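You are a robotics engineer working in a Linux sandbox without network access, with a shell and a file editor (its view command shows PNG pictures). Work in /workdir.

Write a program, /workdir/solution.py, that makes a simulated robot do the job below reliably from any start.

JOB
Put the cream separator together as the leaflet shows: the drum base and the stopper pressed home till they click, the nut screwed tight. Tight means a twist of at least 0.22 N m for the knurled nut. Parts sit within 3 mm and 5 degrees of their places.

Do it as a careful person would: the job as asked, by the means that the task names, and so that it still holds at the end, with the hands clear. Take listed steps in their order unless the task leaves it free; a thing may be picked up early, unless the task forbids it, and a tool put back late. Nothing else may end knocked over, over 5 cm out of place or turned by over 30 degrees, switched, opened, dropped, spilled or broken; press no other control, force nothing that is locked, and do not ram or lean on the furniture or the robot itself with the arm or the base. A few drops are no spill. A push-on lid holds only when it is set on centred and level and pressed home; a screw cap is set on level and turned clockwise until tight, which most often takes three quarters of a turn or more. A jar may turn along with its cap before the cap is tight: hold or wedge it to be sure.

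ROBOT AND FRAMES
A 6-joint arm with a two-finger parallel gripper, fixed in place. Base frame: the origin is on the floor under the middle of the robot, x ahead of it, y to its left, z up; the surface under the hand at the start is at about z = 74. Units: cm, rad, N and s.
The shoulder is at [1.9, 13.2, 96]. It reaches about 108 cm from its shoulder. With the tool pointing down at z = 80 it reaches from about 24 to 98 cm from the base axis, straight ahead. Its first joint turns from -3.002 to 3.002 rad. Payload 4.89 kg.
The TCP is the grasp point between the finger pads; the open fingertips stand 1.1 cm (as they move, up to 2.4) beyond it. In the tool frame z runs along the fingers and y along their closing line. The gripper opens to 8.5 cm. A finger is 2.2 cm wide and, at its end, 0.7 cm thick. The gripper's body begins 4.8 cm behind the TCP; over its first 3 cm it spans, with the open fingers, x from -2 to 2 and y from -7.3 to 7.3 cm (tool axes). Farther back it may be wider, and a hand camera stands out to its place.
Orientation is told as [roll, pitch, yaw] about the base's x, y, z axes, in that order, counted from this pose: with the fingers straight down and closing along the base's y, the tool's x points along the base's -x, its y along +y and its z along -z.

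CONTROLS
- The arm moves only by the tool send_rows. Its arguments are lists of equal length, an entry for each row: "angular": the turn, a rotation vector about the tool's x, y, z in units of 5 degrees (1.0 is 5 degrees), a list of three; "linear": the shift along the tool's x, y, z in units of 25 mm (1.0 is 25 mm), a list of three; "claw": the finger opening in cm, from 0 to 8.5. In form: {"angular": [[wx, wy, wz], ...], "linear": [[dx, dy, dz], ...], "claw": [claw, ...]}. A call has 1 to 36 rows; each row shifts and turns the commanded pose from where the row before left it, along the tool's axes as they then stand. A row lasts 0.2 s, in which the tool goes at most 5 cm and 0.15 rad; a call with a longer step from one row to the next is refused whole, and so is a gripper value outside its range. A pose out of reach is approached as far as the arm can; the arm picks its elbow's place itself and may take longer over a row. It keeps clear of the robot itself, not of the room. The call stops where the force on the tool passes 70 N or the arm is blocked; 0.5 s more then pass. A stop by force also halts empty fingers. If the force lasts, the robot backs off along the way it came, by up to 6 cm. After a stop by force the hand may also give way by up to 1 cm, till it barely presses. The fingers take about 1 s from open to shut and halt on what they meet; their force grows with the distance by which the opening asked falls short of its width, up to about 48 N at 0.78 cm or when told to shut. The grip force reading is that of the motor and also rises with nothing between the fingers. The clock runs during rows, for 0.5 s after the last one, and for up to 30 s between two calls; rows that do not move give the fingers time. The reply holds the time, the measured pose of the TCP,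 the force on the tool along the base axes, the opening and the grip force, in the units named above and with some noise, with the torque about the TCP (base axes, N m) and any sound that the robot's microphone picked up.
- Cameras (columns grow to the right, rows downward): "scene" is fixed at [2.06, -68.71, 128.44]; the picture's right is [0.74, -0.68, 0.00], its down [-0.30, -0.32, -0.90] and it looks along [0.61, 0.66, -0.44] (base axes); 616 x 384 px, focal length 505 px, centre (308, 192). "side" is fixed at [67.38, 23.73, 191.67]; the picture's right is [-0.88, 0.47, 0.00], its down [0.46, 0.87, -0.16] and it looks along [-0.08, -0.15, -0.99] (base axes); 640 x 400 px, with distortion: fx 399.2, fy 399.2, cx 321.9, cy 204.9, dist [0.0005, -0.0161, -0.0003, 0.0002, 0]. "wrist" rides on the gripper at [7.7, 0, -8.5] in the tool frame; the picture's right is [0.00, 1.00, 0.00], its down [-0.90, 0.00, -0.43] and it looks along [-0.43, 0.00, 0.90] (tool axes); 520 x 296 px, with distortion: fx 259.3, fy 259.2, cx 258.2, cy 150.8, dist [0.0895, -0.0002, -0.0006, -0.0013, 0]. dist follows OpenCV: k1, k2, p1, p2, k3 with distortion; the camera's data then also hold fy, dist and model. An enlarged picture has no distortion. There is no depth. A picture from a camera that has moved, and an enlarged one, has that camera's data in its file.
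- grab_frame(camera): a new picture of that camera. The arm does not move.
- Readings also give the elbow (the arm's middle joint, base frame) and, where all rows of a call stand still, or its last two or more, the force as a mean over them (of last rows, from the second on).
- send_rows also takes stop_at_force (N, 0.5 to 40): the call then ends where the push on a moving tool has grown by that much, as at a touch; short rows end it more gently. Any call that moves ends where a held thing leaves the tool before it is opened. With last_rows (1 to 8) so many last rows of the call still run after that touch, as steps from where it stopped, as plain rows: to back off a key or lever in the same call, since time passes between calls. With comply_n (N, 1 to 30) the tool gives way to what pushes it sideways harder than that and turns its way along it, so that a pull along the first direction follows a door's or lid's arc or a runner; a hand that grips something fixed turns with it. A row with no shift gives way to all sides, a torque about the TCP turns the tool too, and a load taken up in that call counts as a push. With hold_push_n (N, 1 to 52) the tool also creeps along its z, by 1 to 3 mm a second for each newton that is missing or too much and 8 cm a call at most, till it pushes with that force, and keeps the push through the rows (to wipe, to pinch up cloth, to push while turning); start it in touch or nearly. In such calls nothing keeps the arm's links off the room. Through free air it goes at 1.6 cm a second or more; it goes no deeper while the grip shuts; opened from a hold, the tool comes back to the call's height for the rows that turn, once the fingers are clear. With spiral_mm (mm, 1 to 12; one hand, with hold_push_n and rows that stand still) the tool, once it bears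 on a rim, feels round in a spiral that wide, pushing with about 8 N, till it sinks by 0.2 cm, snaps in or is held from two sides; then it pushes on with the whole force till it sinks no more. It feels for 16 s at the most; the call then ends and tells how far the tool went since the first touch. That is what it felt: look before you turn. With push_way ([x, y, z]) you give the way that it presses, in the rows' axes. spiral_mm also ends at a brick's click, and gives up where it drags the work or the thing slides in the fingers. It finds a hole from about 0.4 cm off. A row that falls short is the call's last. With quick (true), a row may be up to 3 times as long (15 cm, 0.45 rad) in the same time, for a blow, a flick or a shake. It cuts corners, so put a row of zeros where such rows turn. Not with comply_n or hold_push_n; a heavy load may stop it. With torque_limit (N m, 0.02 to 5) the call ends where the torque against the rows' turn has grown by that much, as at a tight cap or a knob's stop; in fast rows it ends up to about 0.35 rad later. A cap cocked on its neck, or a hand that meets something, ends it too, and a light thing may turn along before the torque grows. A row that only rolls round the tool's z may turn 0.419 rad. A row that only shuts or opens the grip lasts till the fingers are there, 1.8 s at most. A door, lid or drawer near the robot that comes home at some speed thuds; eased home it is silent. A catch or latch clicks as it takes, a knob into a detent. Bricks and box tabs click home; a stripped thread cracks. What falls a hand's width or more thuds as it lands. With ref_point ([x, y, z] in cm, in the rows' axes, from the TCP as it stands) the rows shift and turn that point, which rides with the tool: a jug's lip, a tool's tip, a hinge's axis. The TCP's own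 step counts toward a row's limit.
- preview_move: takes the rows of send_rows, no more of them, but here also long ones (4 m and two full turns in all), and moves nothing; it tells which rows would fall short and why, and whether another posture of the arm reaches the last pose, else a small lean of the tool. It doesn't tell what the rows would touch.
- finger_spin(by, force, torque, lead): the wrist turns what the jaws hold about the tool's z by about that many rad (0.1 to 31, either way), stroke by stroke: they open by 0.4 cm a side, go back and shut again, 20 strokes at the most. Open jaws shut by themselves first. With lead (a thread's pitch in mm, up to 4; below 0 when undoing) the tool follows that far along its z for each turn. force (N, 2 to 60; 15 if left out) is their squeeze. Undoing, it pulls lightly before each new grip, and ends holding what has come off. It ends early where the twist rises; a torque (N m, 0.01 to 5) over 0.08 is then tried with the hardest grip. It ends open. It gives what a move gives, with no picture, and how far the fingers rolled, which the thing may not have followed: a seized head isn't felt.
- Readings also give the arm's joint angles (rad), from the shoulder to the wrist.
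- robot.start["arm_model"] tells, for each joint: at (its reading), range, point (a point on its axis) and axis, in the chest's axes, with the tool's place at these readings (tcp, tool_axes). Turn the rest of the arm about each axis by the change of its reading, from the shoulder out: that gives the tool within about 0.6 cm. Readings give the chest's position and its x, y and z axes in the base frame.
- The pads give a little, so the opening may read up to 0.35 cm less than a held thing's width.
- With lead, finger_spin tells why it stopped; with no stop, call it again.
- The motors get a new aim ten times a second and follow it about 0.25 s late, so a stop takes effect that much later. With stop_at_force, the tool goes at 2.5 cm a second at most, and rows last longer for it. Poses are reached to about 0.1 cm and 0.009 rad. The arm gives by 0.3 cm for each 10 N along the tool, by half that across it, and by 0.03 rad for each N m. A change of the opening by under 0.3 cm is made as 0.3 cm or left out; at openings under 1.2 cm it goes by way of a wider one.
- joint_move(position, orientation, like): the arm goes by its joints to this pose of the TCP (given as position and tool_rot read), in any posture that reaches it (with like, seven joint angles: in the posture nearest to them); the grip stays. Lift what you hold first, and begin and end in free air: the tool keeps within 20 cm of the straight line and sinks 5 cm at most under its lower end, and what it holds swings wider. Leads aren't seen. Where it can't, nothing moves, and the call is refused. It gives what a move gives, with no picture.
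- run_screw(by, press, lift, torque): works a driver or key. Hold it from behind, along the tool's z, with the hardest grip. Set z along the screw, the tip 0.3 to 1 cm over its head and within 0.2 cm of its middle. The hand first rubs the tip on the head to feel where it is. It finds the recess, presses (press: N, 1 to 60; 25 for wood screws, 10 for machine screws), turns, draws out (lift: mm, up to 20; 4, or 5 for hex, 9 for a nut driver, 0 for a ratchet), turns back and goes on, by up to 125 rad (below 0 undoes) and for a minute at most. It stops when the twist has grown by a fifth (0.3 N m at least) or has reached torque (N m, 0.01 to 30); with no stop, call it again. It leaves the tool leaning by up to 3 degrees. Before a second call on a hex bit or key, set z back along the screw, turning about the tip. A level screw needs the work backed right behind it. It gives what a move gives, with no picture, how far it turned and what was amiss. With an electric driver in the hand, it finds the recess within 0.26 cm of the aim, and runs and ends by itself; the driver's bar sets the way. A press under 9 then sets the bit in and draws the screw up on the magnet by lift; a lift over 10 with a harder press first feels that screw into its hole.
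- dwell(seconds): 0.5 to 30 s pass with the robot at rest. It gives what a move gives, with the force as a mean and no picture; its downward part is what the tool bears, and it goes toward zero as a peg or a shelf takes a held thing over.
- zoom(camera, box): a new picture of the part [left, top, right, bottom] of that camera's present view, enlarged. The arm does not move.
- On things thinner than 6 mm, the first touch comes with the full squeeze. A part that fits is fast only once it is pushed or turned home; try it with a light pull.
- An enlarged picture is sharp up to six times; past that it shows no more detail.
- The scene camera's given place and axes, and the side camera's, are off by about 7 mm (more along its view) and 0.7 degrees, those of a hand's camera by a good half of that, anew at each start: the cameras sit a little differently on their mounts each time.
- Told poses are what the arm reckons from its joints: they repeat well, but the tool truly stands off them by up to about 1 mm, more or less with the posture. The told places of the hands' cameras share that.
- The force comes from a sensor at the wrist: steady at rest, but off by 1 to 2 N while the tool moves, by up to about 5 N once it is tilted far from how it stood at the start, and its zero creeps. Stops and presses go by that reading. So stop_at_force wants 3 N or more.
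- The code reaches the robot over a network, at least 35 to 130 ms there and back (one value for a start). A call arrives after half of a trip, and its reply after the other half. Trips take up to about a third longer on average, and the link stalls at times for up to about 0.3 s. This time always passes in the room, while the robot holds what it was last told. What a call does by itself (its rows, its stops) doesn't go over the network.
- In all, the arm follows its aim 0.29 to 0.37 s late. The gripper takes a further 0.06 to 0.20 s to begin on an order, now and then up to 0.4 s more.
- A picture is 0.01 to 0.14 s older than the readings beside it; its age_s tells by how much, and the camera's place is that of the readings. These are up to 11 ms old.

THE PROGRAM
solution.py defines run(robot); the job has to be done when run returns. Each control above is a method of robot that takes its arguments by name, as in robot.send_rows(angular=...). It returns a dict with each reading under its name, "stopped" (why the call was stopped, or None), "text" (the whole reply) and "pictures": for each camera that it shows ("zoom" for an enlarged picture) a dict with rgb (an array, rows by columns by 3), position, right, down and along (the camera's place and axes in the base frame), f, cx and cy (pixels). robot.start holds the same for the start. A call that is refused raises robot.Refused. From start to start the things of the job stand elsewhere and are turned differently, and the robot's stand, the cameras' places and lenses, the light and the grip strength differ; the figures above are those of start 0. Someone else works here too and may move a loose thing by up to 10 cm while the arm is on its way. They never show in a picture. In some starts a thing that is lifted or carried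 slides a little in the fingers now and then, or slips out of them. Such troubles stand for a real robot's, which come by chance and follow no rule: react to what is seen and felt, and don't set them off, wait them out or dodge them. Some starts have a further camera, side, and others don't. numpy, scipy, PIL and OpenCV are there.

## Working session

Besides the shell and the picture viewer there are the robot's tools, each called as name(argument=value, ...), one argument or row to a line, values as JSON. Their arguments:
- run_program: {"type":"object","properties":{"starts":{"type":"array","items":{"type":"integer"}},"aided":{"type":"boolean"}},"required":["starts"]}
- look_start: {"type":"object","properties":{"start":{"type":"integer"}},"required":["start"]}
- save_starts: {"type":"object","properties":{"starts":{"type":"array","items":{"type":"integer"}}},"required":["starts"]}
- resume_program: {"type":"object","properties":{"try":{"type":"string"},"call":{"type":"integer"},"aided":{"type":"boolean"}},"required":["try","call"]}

Start 0 reads:
t: 0.0
position: [40.58, 24.66, 109.26]
tool_rot: [0.002, -0.002, 0.0]
force: [0.0, 0.0, 0.0]
wrist_torque: [0.0, 0.0, 0.0]
width: 8.52
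grip_force: 0.1
joint angles: [0.298, -0.208, 0.0, 1.883, 1.679, 1.571, 0.298]
elbow: [-2.59, -1.89, 137.61]
chest position: [-0.02, 0.0, 95.99]
chest axes: [[1.0, -0.0002, 0.0], [0.0002, 1.0, 0.0], [0.0, 0.0, 1.0]]
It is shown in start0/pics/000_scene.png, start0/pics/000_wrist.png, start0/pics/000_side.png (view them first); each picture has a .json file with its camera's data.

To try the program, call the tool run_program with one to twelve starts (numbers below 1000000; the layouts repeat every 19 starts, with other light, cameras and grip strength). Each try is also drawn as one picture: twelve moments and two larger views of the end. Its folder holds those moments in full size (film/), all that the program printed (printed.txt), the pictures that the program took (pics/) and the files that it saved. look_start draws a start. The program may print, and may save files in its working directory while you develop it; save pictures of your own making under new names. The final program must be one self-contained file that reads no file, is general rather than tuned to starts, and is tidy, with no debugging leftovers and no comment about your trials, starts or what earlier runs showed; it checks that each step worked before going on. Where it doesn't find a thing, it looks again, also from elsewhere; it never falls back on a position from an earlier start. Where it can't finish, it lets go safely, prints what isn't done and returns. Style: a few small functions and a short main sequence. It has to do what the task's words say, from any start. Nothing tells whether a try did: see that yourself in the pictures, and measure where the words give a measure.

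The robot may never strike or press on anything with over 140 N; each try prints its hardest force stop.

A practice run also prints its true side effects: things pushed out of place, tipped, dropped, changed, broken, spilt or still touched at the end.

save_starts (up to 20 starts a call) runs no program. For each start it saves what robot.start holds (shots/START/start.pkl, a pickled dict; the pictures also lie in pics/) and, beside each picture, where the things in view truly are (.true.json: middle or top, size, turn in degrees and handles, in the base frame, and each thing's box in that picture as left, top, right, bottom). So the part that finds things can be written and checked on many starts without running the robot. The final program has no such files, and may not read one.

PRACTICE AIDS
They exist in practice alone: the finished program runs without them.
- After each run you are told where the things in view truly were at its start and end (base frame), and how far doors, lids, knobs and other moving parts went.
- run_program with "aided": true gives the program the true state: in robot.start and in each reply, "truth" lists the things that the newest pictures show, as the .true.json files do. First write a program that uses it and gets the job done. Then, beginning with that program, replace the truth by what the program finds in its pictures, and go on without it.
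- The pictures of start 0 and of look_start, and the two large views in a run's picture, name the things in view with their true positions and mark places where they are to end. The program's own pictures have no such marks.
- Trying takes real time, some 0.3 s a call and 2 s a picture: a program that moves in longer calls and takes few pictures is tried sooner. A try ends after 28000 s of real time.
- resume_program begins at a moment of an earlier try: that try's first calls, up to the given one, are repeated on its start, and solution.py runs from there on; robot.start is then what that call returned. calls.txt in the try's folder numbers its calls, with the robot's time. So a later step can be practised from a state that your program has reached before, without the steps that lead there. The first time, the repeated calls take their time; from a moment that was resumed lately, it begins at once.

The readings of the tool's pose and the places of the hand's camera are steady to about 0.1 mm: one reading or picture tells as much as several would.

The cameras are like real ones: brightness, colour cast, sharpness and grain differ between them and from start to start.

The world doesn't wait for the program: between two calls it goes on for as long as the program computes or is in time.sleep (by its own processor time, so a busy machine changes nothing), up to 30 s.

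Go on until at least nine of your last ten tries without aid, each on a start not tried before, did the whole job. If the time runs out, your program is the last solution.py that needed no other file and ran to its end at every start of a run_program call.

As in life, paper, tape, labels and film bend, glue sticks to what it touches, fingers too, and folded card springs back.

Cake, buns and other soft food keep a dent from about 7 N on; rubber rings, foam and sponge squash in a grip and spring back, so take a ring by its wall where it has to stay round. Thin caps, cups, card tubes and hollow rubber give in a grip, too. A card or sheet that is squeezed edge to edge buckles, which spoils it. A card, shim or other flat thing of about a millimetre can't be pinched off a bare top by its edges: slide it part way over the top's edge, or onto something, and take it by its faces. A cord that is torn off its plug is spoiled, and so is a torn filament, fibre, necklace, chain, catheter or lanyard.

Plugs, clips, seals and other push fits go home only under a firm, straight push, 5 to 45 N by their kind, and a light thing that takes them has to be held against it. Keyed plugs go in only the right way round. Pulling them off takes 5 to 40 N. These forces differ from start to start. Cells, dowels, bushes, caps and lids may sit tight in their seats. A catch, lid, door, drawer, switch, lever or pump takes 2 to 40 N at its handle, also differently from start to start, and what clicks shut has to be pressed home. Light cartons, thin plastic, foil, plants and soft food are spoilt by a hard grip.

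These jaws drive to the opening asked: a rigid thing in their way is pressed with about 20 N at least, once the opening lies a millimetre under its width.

```bash
cd /workdir; ls -laR . | head -50; cat start0/pics/*.json; nproc; free -g
```

```text
.:
total 16
drwxr-xr-x  4 agent agent 4096 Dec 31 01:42 .
drwxr-xr-x 22 root  root  4096 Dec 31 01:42 ..
drwxr-xr-x  2 agent agent 4096 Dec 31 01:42 pics
drwxr-xr-x  3 agent agent 4096 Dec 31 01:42 start0

./pics:
total 8
drwxr-xr-x 2 agent agent 4096 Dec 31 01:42 .
drwxr-xr-x 4 agent agent 4096 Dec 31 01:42 ..

./start0:
total 12
drwxr-xr-x 3 agent agent 4096 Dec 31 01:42 .
drwxr-xr-x 4 agent agent 4096 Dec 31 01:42 ..
drwxr-xr-x 2 agent agent 4096 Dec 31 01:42 pics

./start0/pics:
total 1008
drwxr-xr-x 2 agent agent   4096 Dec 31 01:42 .
drwxr-xr-x 3 agent agent   4096 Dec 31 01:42 ..
-rw-r--r-- 1 agent agent    196 Jan  1  1970 000_scene.json
-rw-r--r-- 1 agent agent 352449 Jan  1  1970 000_scene.png
-rw-r--r-- 1 agent agent    275 Jan  1  1970 000_side.json
-rw-r--r-- 1 agent agent 420700 Jan  1  1970 000_side.png
-rw-r--r-- 1 agent agent    272 Jan  1  1970 000_wrist.json
-rw-r--r-- 1 agent agent 232596 Jan  1  1970 000_wrist.png
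{"position": [2.06, -68.71, 128.44], "right": [0.7359, -0.6771, 0.0], "down": [-0.2978, -0.3237, -0.8981], "along": [0.6081, 0.6609, -0.4399], "f": 505.3, "cx": 308.0, "cy": 192.0, "age_s": 0.023}{"position": [67.38, 23.73, 191.67], "right": [-0.8826, 0.4701, 0.0], "down": [0.4637, 0.8705, -0.1648], "along": [-0.0775, -0.1454, -0.9863], "f": 399.2, "cx": 321.9, "cy": 204.9, "fy": 399.2, "dist": [0.0005, -0.0161, -0.0003, 0.0002, 0], "model": "radial", "age_s": 0.033}{"position": [32.87, 24.65, 117.74], "right": [0.0011, 1.0, 0.0024], "down": [0.9016, -0.002, 0.4325], "along": [0.4325, 0.0017, -0.9016], "f": 259.3, "cx": 258.2, "cy": 150.8, "fy": 259.2, "dist": [0.0895, -0.0002, -0.0006, -0.0013, 0], "model": "radial", "age_s": 0.039}2
               total        used        free      shared  buff/cache   available
Mem:               3           0           3           0           0           3
Swap:              0           0           0
```

View /workdir/start0/pics/000_scene.png

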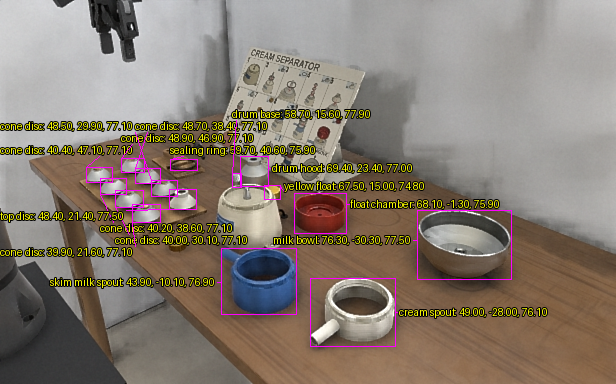

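View /workdir/start0/pics/000_wrist.png

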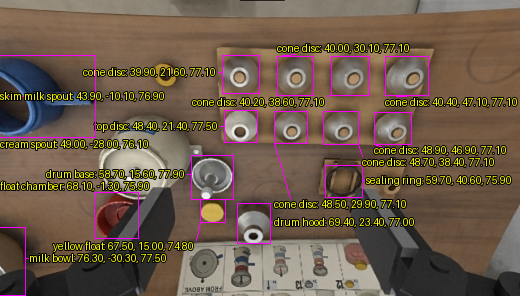

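View /workdir/start0/pics/000_side.png

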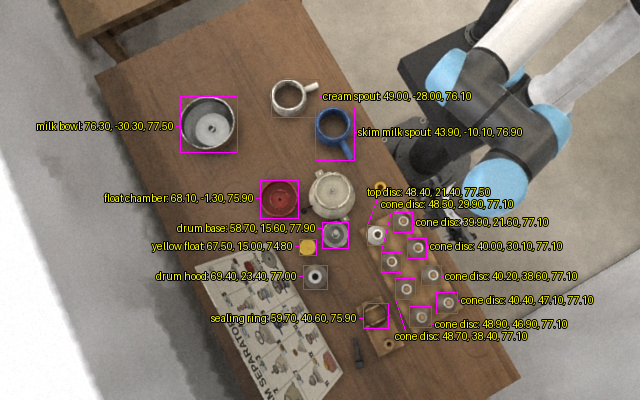

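save_starts(
  starts=[0,1,2,3,4,5,6,7,8,9,10,11,12,13,14,15,16,17,18],
)

```text
shots/0: start.pkl, pics/000_scene.true.json, pics/000_wrist.true.json, pics/000_side.true.json
shots/1: start.pkl, pics/000_scene.true.json, pics/000_wrist.true.json, pics/000_side.true.json
shots/2: start.pkl, pics/000_scene.true.json, pics/000_wrist.true.json, pics/000_side.true.json
shots/3: start.pkl, pics/000_scene.true.json, pics/000_wrist.true.json, pics/000_side.true.json
shots/4: start.pkl, pics/000_scene.true.json, pics/000_wrist.true.json, pics/000_side.true.json
shots/5: start.pkl, pics/000_scene.true.json, pics/000_wrist.true.json, pics/000_side.true.json
shots/6: start.pkl, pics/000_scene.true.json, pics/000_wrist.true.json, pics/000_side.true.json
shots/7: start.pkl, pics/000_scene.true.json, pics/000_wrist.true.json, pics/000_side.true.json
shots/8: start.pkl, pics/000_scene.true.json, pics/000_wrist.true.json, pics/000_side.true.json
shots/9: start.pkl, pics/000_scene.true.json, pics/000_wrist.true.json, pics/000_side.true.json
shots/10: start.pkl, pics/000_scene.true.json, pics/000_wrist.true.json, pics/000_side.true.json
shots/11: start.pkl, pics/000_scene.true.json, pics/000_wrist.true.json, pics/000_side.true.json
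shots/12: start.pkl, pics/000_scene.true.json, pics/000_wrist.true.json, pics/000_side.true.json
shots/13: start.pkl, pics/000_scene.true.json, pics/000_wrist.true.json, pics/000_side.true.json
shots/14: start.pkl, pics/000_scene.true.json, pics/000_wrist.true.json, pics/000_side.true.json
shots/15: start.pkl, pics/000_scene.true.json, pics/000_wrist.true.json, pics/000_side.true.json
shots/16: start.pkl, pics/000_scene.true.json, pics/000_wrist.true.json, pics/000_side.true.json
shots/17: start.pkl, pics/000_scene.true.json, pics/000_wrist.true.json, pics/000_side.true.json
shots/18: start.pkl, pics/000_scene.true.json, pics/000_wrist.true.json, pics/000_side.true.json
```

```bash
cd /workdir; ls -R shots | head -40; cat shots/0/pics/*side*.true.json; python3 -c "
import pickle
d=pickle.load(open('shots/0/start.pkl','rb'))
for k,v in d.items():
    if k!='pictures': print(k, v)
for k,v in d['pictures'].items():
    print(k,{a:(b if a!='rgb' else b.shape) for a,b in v.items()})
"; python3 -V; pip list 2>/dev/null
```

```text
shots:
0
1
10
11
12
13
14
15
16
17
18
2
3
4
5
6
7
8
9

shots/0:
pics
start.pkl

shots/0/pics:
000_scene.json
000_scene.png
000_scene.true.json
000_side.json
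000_side.png
000_side.true.json
000_wrist.json
000_wrist.png
000_wrist.true.json

shots/1:
pics
start.pkl

{"time_s": 0.0, "things": [{"name": "sealing ring", "centre": [59.7, 40.6, 75.9], "size": [6.8, 6.8, 0.4], "yaw": -94.0, "tilt": 0, "foot_top_z": [75.7, 76.0], "box": [363, 303, 388, 328]}, {"name": "cone disc", "centre": [40.4, 47.1, 77.1], "size": [5.8, 5.5, 2.0], "yaw": -91.0, "tilt": 0, "foot_top_z": [76.1, 78.1], "box": [436, 292, 457, 313]}, {"name": "cone disc", "centre": [40.2, 38.6, 77.1], "size": [5.8, 5.5, 2.0], "yaw": -91.0, "tilt": 0, "foot_top_z": [76.1, 78.1], "box": [421, 265, 441, 285]}, {"name": "cone disc", "centre": [40.0, 30.1, 77.1], "size": [5.8, 5.5, 2.0], "yaw": -91.0, "tilt": 0, "foot_top_z": [76.1, 78.1], "box": [407, 238, 426, 258]}, {"name": "cone disc", "centre": [39.9, 21.6, 77.1], "size": [5.8, 5.5, 2.0], "yaw": -91.0, "tilt": 0, "foot_top_z": [76.1, 78.1], "box": [393, 212, 412, 232]}, {"name": "cone disc", "centre": [48.9, 46.9, 77.1], "size": [5.8, 5.5, 2.0], "yaw": -91.0, "tilt": 0, "foot_top_z": [76.1, 78.1], "box": [409, 306, 431, 327]}, {"name": "cone disc", "centre": [48.7, 38.4, 77.1], "size": [5.8, 5.5, 2.0], "yaw": -91.0, "tilt": 0, "foot_top_z": [76.1, 78.1], "box": [395, 278, 415, 299]}, {"name": "cone disc", "centre": [48.5, 29.9, 77.1], "size": [5.8, 5.5, 2.0], "yaw": -91.0, "tilt": 0, "foot_top_z": [76.1, 78.1], "box": [381, 252, 401, 272]}, {"name": "top disc", "centre": [48.4, 21.4, 77.5], "size": [5.8, 5.5, 2.8], "yaw": -91.0, "tilt": 0, "foot_top_z": [76.1, 78.9], "box": [367, 225, 387, 245]}, {"name": "drum hood", "centre": [69.4, 23.4, 77.0], "size": [6.8, 6.8, 6.0], "yaw": -169.0, "tilt": 0, "foot_top_z": [74.0, 80.0], "box": [303, 265, 327, 289]}, {"name": "skim milk spout", "centre": [43.9, -10.1, 76.9], "size":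 [16.8, 10.8, 5.8], "yaw": 91.0, "tilt": 0, "foot_top_z": [74.0, 79.8], "box": [315, 107, 354, 160]}, {"name": "cream spout", "centre": [49.0, -28.0, 76.1], "size": [15.3, 10.8, 4.2], "yaw": 180.0, "tilt": 0, "foot_top_z": [74.0, 78.2], "box": [271, 79, 319, 117]}, {"name": "float chamber", "centre": [68.1, -1.3, 75.9], "size": [10.8, 10.8, 3.8], "yaw": -83.0, "tilt": 0, "foot_top_z": [74.0, 77.8], "box": [260, 180, 298, 218]}, {"name": "yellow float", "centre": [67.5, 15.0, 74.8], "size": [4.8, 4.8, 1.6], "yaw": 91.0, "tilt": 0, "foot_top_z": [74.0, 75.6], "box": [299, 239, 316, 255]}, {"name": "milk bowl", "centre": [76.3, -30.3, 77.5], "size": [16.0, 16.0, 7.0], "yaw": -106.0, "tilt": 0, "foot_top_z": [74.0, 81.0], "box": [180, 96, 237, 152]}, {"name": "drum base", "centre": [58.7, 15.6, 77.9], "size": [7.6, 7.6, 7.9], "yaw": 100.0, "tilt": 0, "foot_top_z": [74.0, 81.9], "box": [322, 222, 348, 248]}]}stopped None
text t: 0.0
position: [40.58, 24.66, 109.26]
tool_rot: [0.002, -0.002, 0.0]
force: [0.0, 0.0, 0.0]
wrist_torque: [0.0, 0.0, 0.0]
width: 8.52
grip_force: 0.1
joint angles: [0.298, -0.208, 0.0, 1.883, 1.679, 1.571, 0.298]
elbow: [-2.59, -1.89, 137.61]
chest position: [-0.02, 0.0, 95.99]
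chest axes: [[1.0, -0.0002, 0.0], [0.0002, 1.0, 0.0], [0.0, 0.0, 1.0]]
t 0.0
position [40.58, 24.66, 109.26]
tool_rot [0.002, -0.002, 0.0]
force [0.0, 0.0, 0.0]
wrist_torque [0.0, 0.0, 0.0]
width 8.52
grip_force 0.1
joint angles [0.298, -0.208, 0.0, 1.883, 1.679, 1.571, 0.298]
elbow [-2.59, -1.89, 137.61]
chest position [-0.02, 0.0, 95.99]
chest axes [[1.0, -0.0002, 0.0], [0.0002, 1.0, 0.0], [0.0, 0.0, 1.0]]
arm_model {'at': [0.29845, -0.20717, 0.0, 1.88391, 1.67918, 1.5701, 0.2988], 'range': [[-2.96706, 2.96706], [-1.65806, 1.95477], [0.0, 0.0], [0.03491, 2.86234], [-1.15192, 4.76475], [-2.96706, 2.96706], [-3.05433, 3.05433]], 'point': [[6.0, 0.0, 0.0], [1.94, 13.19, 0.0], [1.94, 13.19, 0.0], [-2.56, -1.9, 41.59], [34.7, 9.56, 37.45], [30.96, 21.7, 37.45], [40.54, 24.65, 27.47]], 'axis': [[0.0, 0.0, 1.0], [-0.294, 0.9558, 0.0], [0.0, 0.0, 0.0], [-0.294, 0.9558, 0.0], [0.294, -0.9558, 0.0], [-0.9558, -0.294, -0.0025], [0.0022, 0.0014, -1.0]], 'slides': [False, False, False, False, False, False, False], 'tcp': [40.57, 24.67, 13.27], 'tool_axes': [[-1.0, 0.0005, -0.0022], [0.0005, 1.0, 0.0014], [0.0022, 0.0014, -1.0]]}
scene {'position': array([  2.06, -68.71, 128.44]), 'right': array([ 0.7359, -0.6771,  0.    ]), 'down': array([-0.2978, -0.3237, -0.8981]), 'along': array([ 0.6081,  0.6609, -0.4399]), 'f': 505.3, 'cx': 308.0, 'cy': 192.0, 'age_s': 0.023, 'rgb': (384, 616, 3)}
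wrist {'position': array([ 32.87,  24.65, 117.74]), 'right': array([0.0011, 1.    , 0.0024]), 'down': array([ 0.9016, -0.002 ,  0.4325]), 'along': array([ 0.4325,  0.0017, -0.9016]), 'f': 259.3, 'cx': 258.2, 'cy': 150.8, 'fy': 259.2, 'dist': array([ 0.0895, -0.0002, -0.0006, -0.0013,  0.    ]), 'model': 'radial', 'age_s': 0.039, 'rgb': (296, 520, 3)}
side {'position': array([ 67.38,  23.73, 191.67]), 'right': array([-0.8826,  0.4701,  0.    ]), 'down': array([ 0.4637,  0.8705, -0.1648]), 'along': array([-0.0775, -0.1454, -0.9863]), 'f': 399.2, 'cx': 321.9, 'cy': 204.9, 'fy': 399.2, 'dist': array([ 0.0005, -0.0161, -0.0003,  0.0002,  0.    ]), 'model': 'radial', 'age_s': 0.033, 'rgb': (400, 640, 3)}
Python 3.13.15
```

```bash
cd /workdir; python3 -c "
import numpy, scipy, cv2, PIL
print(numpy.__version__, scipy.__version__, cv2.__version__, PIL.__version__)
import importlib
for m in ['torch','sklearn','matplotlib','numba','mujoco','skimage']:
    try:
        importlib.import_module(m); print(m,'ok')
    except Exception as e: print(m,'no')
"; which gcc g++ cc clang
python3 - <<'E'
import json,pickle
for s in range(19):
    d=pickle.load(open(f'shots/{s}/start.pkl','rb'))
    print(s,d['position'],d['tool_rot'],d['chest position'],list(d['pictures']), [ (v['rgb'].shape, v['f']) for v in d['pictures'].values()])
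    seen={}
    for c in ['side','scene','wrist']:
        try: t=json.load(open(f'shots/{s}/pics/000_{c}.true.json'))
        except: continue
        for th in t['things']:
            seen[(th['name'],tuple(th['centre']))]=th
    print('   ', '; '.join(f"{k[0]} {k[1][0]:.0f},{k[1][1]:.0f},{v['foot_top_z'][0]} y{v['yaw']:.0f}" for k,v in seen.items()))
E
```

```text
2.3.5 1.16.1 4.12.0 12.3.0
torch no
sklearn no
matplotlib no
numba no
mujoco ok
skimage no
0 [40.58, 24.66, 109.26] [0.002, -0.002, 0.0] [-0.02, 0.0, 95.99] ['scene', 'wrist', 'side'] [((384, 616, 3), 505.3), ((296, 520, 3), 259.3), ((400, 640, 3), 399.2)]
    sealing ring 60,41,75.7 y-94; cone disc 40,47,76.1 y-91; cone disc 40,39,76.1 y-91; cone disc 40,30,76.1 y-91; cone disc 40,22,76.1 y-91; cone disc 49,47,76.1 y-91; cone disc 49,38,76.1 y-91; cone disc 48,30,76.1 y-91; top disc 48,21,76.1 y-91; drum hood 69,23,74.0 y-169; skim milk spout 44,-10,74.0 y91; cream spout 49,-28,74.0 y180; float chamber 68,-1,74.0 y-83; yellow float 68,15,74.0 y91; milk bowl 76,-30,74.0 y-106; drum base 59,16,74.0 y100
1 [31.33, 35.49, 107.47] [0.0, 0.0, 0.0] [-0.0, 0.01, 96.0] ['scene', 'wrist', 'side'] [((384, 616, 3), 527.5), ((296, 520, 3), 259.3), ((400, 640, 3), 397.6)]
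    sealing ring 59,39,75.7 y-85; cone disc 40,48,76.1 y-91; cone disc 40,40,76.1 y-91; cone disc 40,31,76.1 y-91; cone disc 40,23,76.1 y-91; cone disc 49,48,76.1 y-91; cone disc 48,40,76.1 y-91; cone disc 48,31,76.1 y-91; top disc 48,23,76.1 y-91; drum hood 61,28,74.0 y-79; skim milk spout 47,-12,74.0 y-172; cream spout 48,-30,74.0 y-91; float chamber 65,-17,74.0 y0; yellow float 38,14,74.0 y97; milk bowl 66,-37,74.0 y74; drum base 64,17,74.0 y-124
2 [44.02, -39.64, 104.21] [-0.002, 0.0, 0.0] [-0.0, -0.02, 96.0] ['scene', 'wrist', 'side'] [((384, 616, 3), 527.5), ((296, 520, 3), 259.3), ((400, 640, 3), 345.7)]
    sealing ring 61,22,75.7 y-88; cone disc 42,30,76.1 y-97; cone disc 40,21,76.1 y-97; cone disc 40,13,76.1 y-97; cone disc 38,4,76.1 y-97; cone disc 50,28,76.1 y-97; cone disc 49,20,76.1 y-97; cone disc 48,12,76.1 y-97; top disc 47,3,76.1 y-97; drum hood 66,-17,74.0 y125; skim milk spout 39,-14,74.0 y131; cream spout 45,-39,74.0 y4; float chamber 61,-30,74.0 y10; yellow float 79,-23,74.0 y49; milk bowl 67,-48,74.0 y-25; drum base 62,7,74.0 y-85
3 [51.78, 19.69, 103.62] [0.0, 0.0, 0.002] [0.0, 0.02, 96.02] ['scene', 'wrist', 'side'] [((384, 616, 3), 496.5), ((296, 520, 3), 259.3), ((400, 640, 3), 414.1)]
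    sealing ring 65,31,75.7 y-95; cone disc 44,38,76.1 y-88; cone disc 45,29,76.1 y-88; cone disc 45,21,76.1 y-88; cone disc 45,12,76.1 y-88; cone disc 53,38,76.1 y-88; cone disc 53,29,76.1 y-88; cone disc 54,21,76.1 y-88; top disc 54,12,76.1 y-88; drum hood 65,19,74.0 y-72; skim milk spout 42,-12,74.0 y103; cream spout 47,-35,74.0 y-29; float chamber 64,-23,74.0 y-82; yellow float 85,-8,74.0 y165; milk bowl 70,-41,74.0 y81; drum base 65,7,74.0 y69
4 [56.28, -12.63, 110.83] [0.0, 0.0, 0.0] [-0.01, -0.0, 96.0] ['scene', 'wrist', 'side'] [((384, 616, 3), 527.5), ((296, 520, 3), 259.3), ((400, 640, 3), 546.3)]
    sealing ring 75,29,75.7 y-108; cone disc 54,33,76.1 y-88; cone disc 55,25,76.1 y-88; cone disc 55,16,76.1 y-88; cone disc 55,8,76.1 y-88; cone disc 63,33,76.1 y-88; cone disc 63,25,76.1 y-88; cone disc 63,16,76.1 y-88; top disc 64,8,76.1 y-88; drum hood 85,13,74.0 y-94; skim milk spout 59,-10,74.0 y58; cream spout 56,-44,74.0 y-29; float chamber 80,-25,74.0 y-59; yellow float 83,-8,74.0 y-116; milk bowl 80,-50,74.0 y121; drum base 80,2,74.0 y-97
5 [55.66, 6.5, 107.37] [-0.002, -0.002, 0.0] [-0.0, -0.0, 96.0] ['scene', 'wrist', 'side'] [((384, 616, 3), 464.5), ((296, 520, 3), 259.3), ((400, 640, 3), 546.3)]
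    sealing ring 68,32,75.7 y-72; cone disc 46,39,76.1 y-94; cone disc 45,30,76.1 y-94; cone disc 45,22,76.1 y-94; cone disc 44,13,76.1 y-94; cone disc 54,38,76.1 y-94; cone disc 54,30,76.1 y-94; cone disc 53,21,76.1 y-94; top disc 53,13,76.1 y-94; drum hood 68,20,74.0 y-147; skim milk spout 51,-24,74.0 y-58; cream spout 54,-46,74.0 y3; float chamber 80,-19,74.0 y-66; yellow float 71,7,74.0 y60; milk bowl 79,-45,74.0 y-79; drum base 48,-1,74.0 y106
6 [33.42, -30.15, 107.89] [0.0, 0.002, 0.0] [-0.0, -0.0, 96.0] ['scene', 'wrist', 'side'] [((384, 616, 3), 424.0), ((296, 520, 3), 259.3), ((400, 640, 3), 546.3)]
    sealing ring 69,34,75.7 y-64; cone disc 43,40,76.1 y-87; cone disc 44,31,76.1 y-87; cone disc 44,23,76.1 y-87; cone disc 44,14,76.1 y-87; cone disc 52,40,76.1 y-87; cone disc 52,32,76.1 y-87; cone disc 53,23,76.1 y-87; top disc 53,14,76.1 y-87; drum hood 66,22,74.0 y-117; skim milk spout 47,-16,74.0 y6; cream spout 44,-43,74.0 y-146; float chamber 65,-20,74.0 y-95; yellow float 81,-19,74.0 y173; milk bowl 68,-41,74.0 y153; drum base 70,10,74.0 y169
7 [54.85, 11.4, 105.03] [0.0, 0.0, 0.0] [-0.0, -0.0, 96.01] ['scene', 'wrist', 'side'] [((384, 616, 3), 467.8), ((296, 520, 3), 259.3), ((400, 640, 3), 484.8)]
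    sealing ring 65,29,75.7 y-90; cone disc 45,39,76.1 y-91; cone disc 45,30,76.1 y-91; cone disc 45,22,76.1 y-91; cone disc 45,13,76.1 y-91; cone disc 54,39,76.1 y-91; cone disc 54,30,76.1 y-91; cone disc 54,22,76.1 y-91; top disc 53,13,76.1 y-91; drum hood 72,19,74.0 y-99; skim milk spout 52,-22,74.0 y108; cream spout 52,-50,74.0 y111; float chamber 46,-2,74.0 y19; yellow float 82,-11,74.0 y-110; milk bowl 74,-33,74.0 y32; drum base 68,9,74.0 y-85
8 [50.69, 8.67, 110.48] [-0.002, 0.0, -0.004] [0.02, 0.0, 96.0] ['scene', 'wrist', 'side'] [((384, 616, 3), 483.7), ((296, 520, 3), 259.3), ((400, 640, 3), 396.0)]
    sealing ring 78,29,75.7 y-104; cone disc 54,34,76.1 y-89; cone disc 54,25,76.1 y-89; cone disc 54,17,76.1 y-89; cone disc 54,8,76.1 y-89; cone disc 62,34,76.1 y-89; cone disc 62,25,76.1 y-89; cone disc 62,17,76.1 y-89; top disc 62,8,76.1 y-89; drum hood 80,11,74.0 y-85; skim milk spout 59,-26,74.0 y-170; cream spout 64,-46,74.0 y-154; float chamber 90,-23,74.0 y-76; yellow float 78,-22,74.0 y-169; milk bowl 85,-49,74.0 y-70; drum base 54,-8,74.0 y-128
9 [35.94, -26.64, 105.51] [0.0, 0.0, 0.0] [0.0, -0.01, 96.01] ['scene', 'wrist', 'side'] [((384, 616, 3), 514.9), ((296, 520, 3), 259.3), ((400, 640, 3), 345.0)]
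    sealing ring 67,36,75.7 y-100; cone disc 45,40,76.1 y-93; cone disc 45,32,76.1 y-93; cone disc 44,23,76.1 y-93; cone disc 44,15,76.1 y-93; cone disc 54,40,76.1 y-93; cone disc 53,31,76.1 y-93; cone disc 53,23,76.1 y-93; top disc 52,14,76.1 y-93; drum hood 70,24,74.0 y-27; skim milk spout 55,-19,74.0 y40; cream spout 44,-42,74.0 y126; float chamber 79,-21,74.0 y66; yellow float 71,-8,74.0 y173; milk bowl 67,-43,74.0 y-33; drum base 66,12,74.0 y-55
10 [39.84, 23.9, 105.67] [0.0, 0.0, 0.0] [-0.02, 0.02, 95.98] ['scene', 'wrist', 'side'] [((384, 616, 3), 426.4), ((296, 520, 3), 259.3), ((400, 640, 3), 509.8)]
    sealing ring 65,25,75.7 y-89; cone disc 45,31,76.1 y-95; cone disc 45,22,76.1 y-95; cone disc 44,14,76.1 y-95; cone disc 43,5,76.1 y-95; cone disc 54,30,76.1 y-95; cone disc 53,21,76.1 y-95; cone disc 52,13,76.1 y-95; top disc 52,4,76.1 y-95; drum hood 68,14,74.0 y25; skim milk spout 51,-30,74.0 y96; cream spout 46,-52,74.0 y19; float chamber 70,-29,74.0 y-82; yellow float 78,-17,74.0 y-113; milk bowl 71,-52,74.0 y46; drum base 68,3,74.0 y140
11 [55.96, -3.46, 112.48] [0.0, 0.0, 0.0] [0.0, 0.0, 96.01] ['scene', 'wrist', 'side'] [((384, 616, 3), 497.9), ((296, 520, 3), 259.3), ((400, 640, 3), 493.1)]
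    sealing ring 69,34,75.7 y-88; cone disc 48,40,76.1 y-85; cone disc 49,31,76.1 y-85; cone disc 50,23,76.1 y-85; cone disc 51,14,76.1 y-85; cone disc 57,40,76.1 y-85; cone disc 58,32,76.1 y-85; cone disc 58,23,76.1 y-85; top disc 59,15,76.1 y-85; drum hood 77,20,74.0 y-90; skim milk spout 59,-20,74.0 y-59; cream spout 59,-46,74.0 y-93; float chamber 50,-0,74.0 y22; yellow float 76,-23,74.0 y42; milk bowl 81,-41,74.0 y-147; drum base 75,9,74.0 y-109
12 [52.75, 7.07, 107.2] [-0.001, -0.002, 0.003] [-0.01, 0.0, 96.01] ['scene', 'wrist', 'side'] [((384, 616, 3), 527.5), ((296, 520, 3), 259.3), ((400, 640, 3), 398.8)]
    sealing ring 76,29,75.7 y-79; cone disc 53,35,76.1 y-89; cone disc 53,27,76.1 y-89; cone disc 53,18,76.1 y-89; cone disc 53,10,76.1 y-89; cone disc 61,35,76.1 y-89; cone disc 61,27,76.1 y-89; cone disc 61,18,76.1 y-89; top disc 62,10,76.1 y-89; drum hood 98,-10,74.0 y-166; skim milk spout 57,-29,74.0 y-50; cream spout 58,-53,74.0 y35; float chamber 76,-27,74.0 y-93; yellow float 77,0,74.0 y-122; milk bowl 79,-43,74.0 y0; drum base 55,-3,74.0 y-19
13 [43.45, -11.96, 105.7] [0.0, 0.0, 0.0] [0.01, 0.01, 96.0] ['scene', 'wrist', 'side'] [((384, 616, 3), 441.6), ((296, 520, 3), 259.3), ((400, 640, 3), 545.0)]
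    sealing ring 59,41,75.7 y-96; cone disc 39,50,76.1 y-87; cone disc 40,42,76.1 y-87; cone disc 40,33,76.1 y-87; cone disc 40,25,76.1 y-87; cone disc 48,50,76.1 y-87; cone disc 48,42,76.1 y-87; cone disc 48,34,76.1 y-87; top disc 49,25,76.1 y-87; drum hood 66,26,74.0 y-83; skim milk spout 40,-14,74.0 y51; cream spout 43,-37,74.0 y-175; float chamber 81,1,74.0 y-113; yellow float 67,-8,74.0 y-16; milk bowl 66,-31,74.0 y-93; drum base 40,10,74.0 y-102
14 [40.16, 23.99, 106.43] [0.0, 0.0, 0.0] [-0.0, 0.01, 95.98] ['scene', 'wrist', 'side'] [((384, 616, 3), 489.9), ((296, 520, 3), 259.3), ((400, 640, 3), 450.5)]
    sealing ring 67,17,75.7 y-101; cone disc 44,30,76.1 y-86; cone disc 45,22,76.1 y-86; cone disc 46,13,76.1 y-86; cone disc 46,5,76.1 y-86; cone disc 53,31,76.1 y-86; cone disc 54,22,76.1 y-86; cone disc 54,14,76.1 y-86; top disc 55,5,76.1 y-86; drum hood 70,-5,74.0 y-167; skim milk spout 49,-30,74.0 y73; cream spout 56,-58,74.0 y-135; float chamber 67,-35,74.0 y61; yellow float 82,-19,74.0 y7; milk bowl 78,-52,74.0 y-89; drum base 48,-10,74.0 y-142
15 [45.81, 38.89, 104.77] [0.0, 0.0, 0.002] [0.0, -0.0, 96.0] ['scene', 'wrist', 'side'] [((384, 616, 3), 504.7), ((296, 520, 3), 259.3), ((400, 640, 3), 420.8)]
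    sealing ring 73,30,75.7 y-82; cone disc 52,40,76.1 y-97; cone disc 51,31,76.1 y-97; cone disc 50,23,76.1 y-97; cone disc 49,14,76.1 y-97; cone disc 61,39,76.1 y-97; cone disc 60,30,76.1 y-97; cone disc 59,22,76.1 y-97; top disc 58,14,76.1 y-97; drum hood 72,18,74.0 y-97; skim milk spout 50,-23,74.0 y-12; cream spout 57,-44,74.0 y-35; float chamber 88,-23,74.0 y-13; yellow float 85,-1,74.0 y138; milk bowl 83,-44,74.0 y11; drum base 70,-22,74.0 y-135
16 [58.8, 13.34, 105.45] [-0.002, 0.002, -0.002] [0.0, -0.02, 96.0] ['scene', 'wrist', 'side'] [((384, 616, 3), 527.5), ((296, 520, 3), 259.3), ((400, 640, 3), 379.7)]
    sealing ring 75,42,75.7 y-87; cone disc 44,44,76.1 y-93; cone disc 44,36,76.1 y-93; cone disc 43,28,76.1 y-93; cone disc 43,19,76.1 y-93; cone disc 53,44,76.1 y-93; cone disc 52,36,76.1 y-93; cone disc 52,27,76.1 y-93; top disc 51,19,76.1 y-93; drum hood 69,26,74.0 y-13; skim milk spout 43,-18,74.0 y105; cream spout 62,-14,74.0 y178; float chamber 77,-1,74.0 y-175; yellow float 77,-14,74.0 y-22; milk bowl 71,-36,74.0 y179; drum base 46,6,74.0 y-39
17 [55.22, 8.96, 103.29] [0.001, 0.0, -0.002] [0.0, 0.01, 95.99] ['scene', 'wrist', 'side'] [((384, 616, 3), 527.5), ((296, 520, 3), 259.3), ((400, 640, 3), 451.3)]
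    sealing ring 82,27,75.7 y-82; cone disc 59,32,76.1 y-84; cone disc 60,24,76.1 y-84; cone disc 60,15,76.1 y-84; cone disc 62,7,76.1 y-84; cone disc 67,33,76.1 y-84; cone disc 68,24,76.1 y-84; cone disc 69,16,76.1 y-84; top disc 70,8,76.1 y-84; drum hood 82,14,74.0 y-67; skim milk spout 66,-30,74.0 y-42; cream spout 70,-50,74.0 y-54; float chamber 91,-24,74.0 y15; yellow float 93,-7,74.0 y154; milk bowl 98,-49,74.0 y-65; drum base 60,-13,74.0 y45
18 [48.29, 34.0, 109.84] [0.0, 0.0, 0.0] [-0.0, 0.01, 96.0] ['scene', 'wrist', 'side'] [((384, 616, 3), 510.0), ((296, 520, 3), 259.3), ((400, 640, 3), 478.2)]
    sealing ring 74,34,75.7 y-103; cone disc 54,44,76.1 y-92; cone disc 53,35,76.1 y-92; cone disc 53,26,76.1 y-92; cone disc 53,18,76.1 y-92; cone disc 62,43,76.1 y-92; cone disc 62,35,76.1 y-92; cone disc 62,26,76.1 y-92; top disc 61,18,76.1 y-92; drum hood 58,7,74.0 y-98; skim milk spout 60,-15,74.0 y-81; cream spout 57,-34,74.0 y14; float chamber 74,-16,74.0 y-80; yellow float 92,-14,74.0 y-41; milk bowl 79,-36,74.0 y-115; drum base 81,9,74.0 y-39which: no gcc in (/usr/local/sbin:/usr/local/bin:/usr/sbin:/usr/bin:/sbin:/bin)
which: no g++ in (/usr/local/sbin:/usr/local/bin:/usr/sbin:/usr/bin:/sbin:/bin)
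which: no cc in (/usr/local/sbin:/usr/local/bin:/usr/sbin:/usr/bin:/sbin:/bin)
which: no clang in (/usr/local/sbin:/usr/local/bin:/usr/sbin:/usr/bin:/sbin:/bin)
```

```bash
cd /workdir; python3 - <<'E'
from PIL import Image
for cam,name in [('scene','m_scene'),('side','m_side'),('wrist','m_wrist')]:
    ims=[Image.open(f'shots/{s}/pics/000_{cam}.png') for s in range(19)]
    w,h=ims[0].size
    for part,rng in enumerate([range(0,9),range(9,19)]):
        M=Image.new('RGB',(w*3,h*((len(rng)+2)//3)))
        for i,s in enumerate(rng): M.paste(ims[s],((i%3)*w,(i//3)*h))
        M.save(f'pics/{name}{part}.png')
E
```

```text
(no output)
```

View /workdir/pics/m_scene0.png

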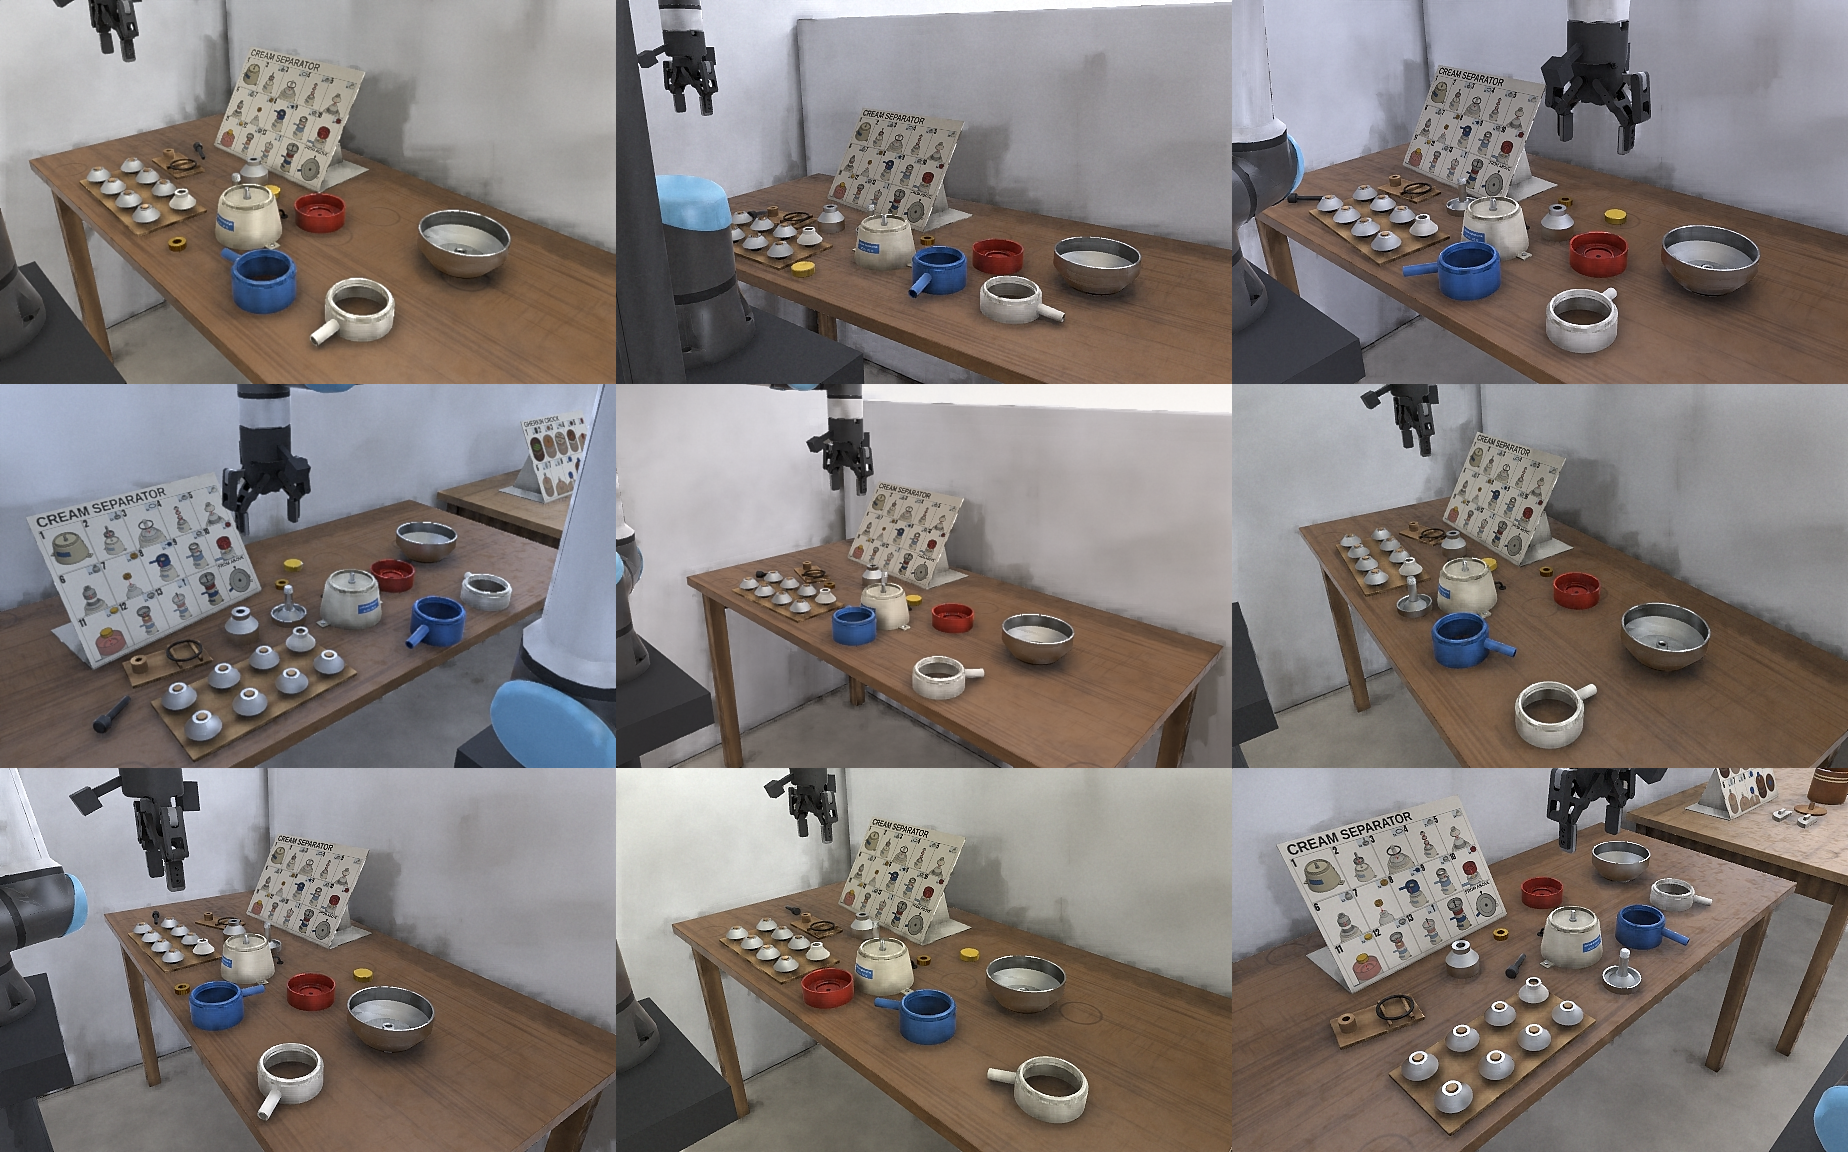

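```bash
cd /workdir; cat > solution.py <<'E'
def run(robot):
    r = robot.zoom(camera="scene", box=[10, 20, 290, 230])
    print(r["text"], {k: v for k, v in r["pictures"]["zoom"].items() if k != "rgb"}, r["pictures"]["zoom"]["rgb"].shape)
    for box in ([30, 40, 150, 140], [110, 30, 230, 130], [40, 90, 160, 190], [130, 70, 250, 170], [60, 130, 180, 230], [150, 100, 270, 200]):
        r = robot.zoom(camera="scene", box=box)
    print(r.keys())
E
```

```text
(no output)
```

run_program(
  starts=[8],
  aided=true,
)

```text
start 8: the program ran to its end; ended at 0 s after 7 calls; force stops 0; side effects: none; picture: runs/002_start8/film.png
truly, at the start (base frame, cm): sealing ring middle [77.7, 28.7, 75.9], turned -104.0 degrees; cone disc middle [53.5, 33.6, 77.1], turned -89.0 degrees; cone disc middle [53.7, 25.1, 77.1], turned -89.0 degrees; cone disc middle [53.8, 16.6, 77.1], turned -89.0 degrees; cone disc middle [53.9, 8.1, 77.1], turned -89.0 degrees; cone disc middle [62.0, 33.7, 77.1], turned -89.0 degrees; cone disc middle [62.2, 25.2, 77.1], turned -89.0 degrees; cone disc middle [62.3, 16.7, 77.1], turned -89.0 degrees; top disc middle [62.4, 8.2, 77.5], turned -89.0 degrees; drum hood middle [80.4, 11.1, 77.0], turned -85.0 degrees; skim milk spout middle [58.9, -25.8, 76.9], turned -170.0 degrees; cream spout middle [64.0, -46.5, 76.1], turned -154.0 degrees; float chamber middle [90.5, -22.6, 75.9], turned -76.0 degrees; yellow float middle [77.9, -21.9, 74.8], turned -169.0 degrees; milk bowl middle [85.3, -48.6, 77.5], turned -70.0 degrees; drum base middle [54.2, -8.5, 77.9], turned -128.0 degrees
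truly, at the end (base frame, cm): sealing ring middle [77.7, 28.7, 75.9], turned -104.0 degrees; cone disc middle [53.5, 33.6, 77.1], turned -89.0 degrees; cone disc middle [53.7, 25.1, 77.1], turned -89.0 degrees; cone disc middle [53.8, 16.6, 77.1], turned -89.0 degrees; cone disc middle [53.9, 8.1, 77.1], turned -89.0 degrees; cone disc middle [62.0, 33.7, 77.1], turned -89.0 degrees; cone disc middle [62.2, 25.2, 77.1], turned -89.0 degrees; cone disc middle [62.3, 16.7, 77.1], turned -89.0 degrees; top disc middle [62.4, 8.2, 77.5], turned -89.0 degrees; drum hood middle [80.4, 11.1, 77.0], turned -85.0 degrees; skim milk spout middle [58.9, -25.8, 76.9], turned -170.0 degrees; cream spout middle [64.0, -46.5, 76.1], turned -154.0 degrees; float chamber middle [90.5, -22.6, 75.9], turned -76.0 degrees; yellow float middle [77.9, -21.9, 74.8], turned -169.0 degrees; milk bowl middle [85.3, -48.6, 77.5], turned -70.0 degrees; drum base middle [54.2, -8.5, 77.9], turned -128.0 degrees
1.83 times; it has an f, cx and cy of its own {'position': array([ 11.41,  57.28, 134.14]), 'right': array([-0.7043, -0.7099,  0.    ]), 'down': array([-0.4072,  0.4041, -0.8191]), 'along': array([ 0.5814, -0.5769, -0.5737]), 'f': 884.5, 'cx': 563.2, 'cy': 314.5, 'age_s': 0.095} (384, 616, 3)
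dict_keys(['stopped', 'text', '3.84 times; it has an f, cx and cy of its own', 'truth', 'pictures'])
```

```bash
cd /workdir; ls -R runs/002_start8; cat runs/002_start8/calls.txt; cat runs/002_start8/printed.txt
```

```text
runs/002_start8:
calls.txt
film
film.png
pics
printed.txt
solution.py

runs/002_start8/film:
00_0s.png
01_0s.png
02_0s.png
03_0s.png
04_0s.png
05_0s.png
06_0s.png
07_0s.png
08_0s.png
09_0s.png
10_0s.png
11_0s.png

runs/002_start8/pics:
000_scene.json
000_scene.png
000_side.json
000_side.png
000_wrist.json
000_wrist.png
001_zoom.json
001_zoom.png
002_zoom.json
002_zoom.png
003_zoom.json
003_zoom.png
004_zoom.json
004_zoom.png
005_zoom.json
005_zoom.png
006_zoom.json
006_zoom.png
007_zoom.json
007_zoom.png
1 0.0 s zoom
2 0.1 s zoom
3 0.1 s zoom
4 0.2 s zoom
5 0.2 s zoom
6 0.3 s zoom
7 0.3 s zoom
1.83 times; it has an f, cx and cy of its own {'position': array([ 11.41,  57.28, 134.14]), 'right': array([-0.7043, -0.7099,  0.    ]), 'down': array([-0.4072,  0.4041, -0.8191]), 'along': array([ 0.5814, -0.5769, -0.5737]), 'f': 884.5, 'cx': 563.2, 'cy': 314.5, 'age_s': 0.095} (384, 616, 3)
dict_keys(['stopped', 'text', '3.84 times; it has an f, cx and cy of its own', 'truth', 'pictures'])
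```

View /workdir/runs/002_start8/film.png

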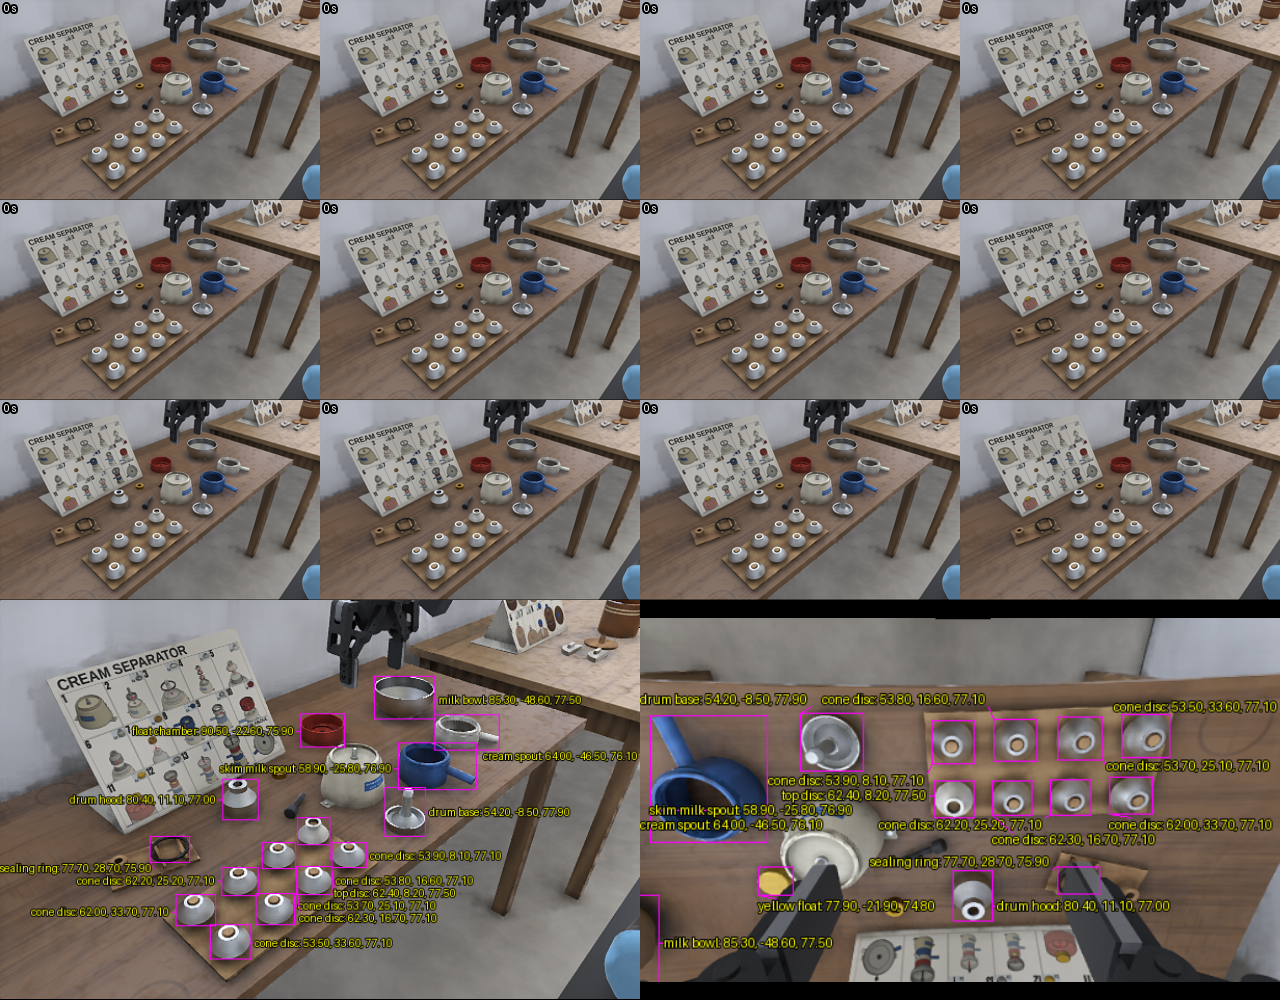

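```bash
cd /workdir; cat > mont.py <<'E'
import sys
from PIL import Image, ImageDraw
def mont(files,out,cols=3,scale=1.0,label=True):
    ims=[Image.open(f).convert('RGB') for f in files]
    w=int(max(i.size[0] for i in ims)*scale);h=int(max(i.size[1] for i in ims)*scale)
    M=Image.new('RGB',(w*cols,h*((len(ims)+cols-1)//cols)))
    for i,im in enumerate(ims):
        im=im.resize((int(im.size[0]*scale),int(im.size[1]*scale)),Image.LANCZOS)
        if label: ImageDraw.Draw(im).text((3,3),files[i].split('/')[-1][:-4],fill=(255,255,0))
        M.paste(im,((i%cols)*w,(i//cols)*h))
    M.save(out)
if __name__=='__main__':
    mont(sys.argv[4:],sys.argv[1],int(sys.argv[2]),float(sys.argv[3]))
E
python3 mont.py pics/a.png 3 1 runs/002_start8/pics/00[2-7]_zoom.png
```

```text
(no output)
```

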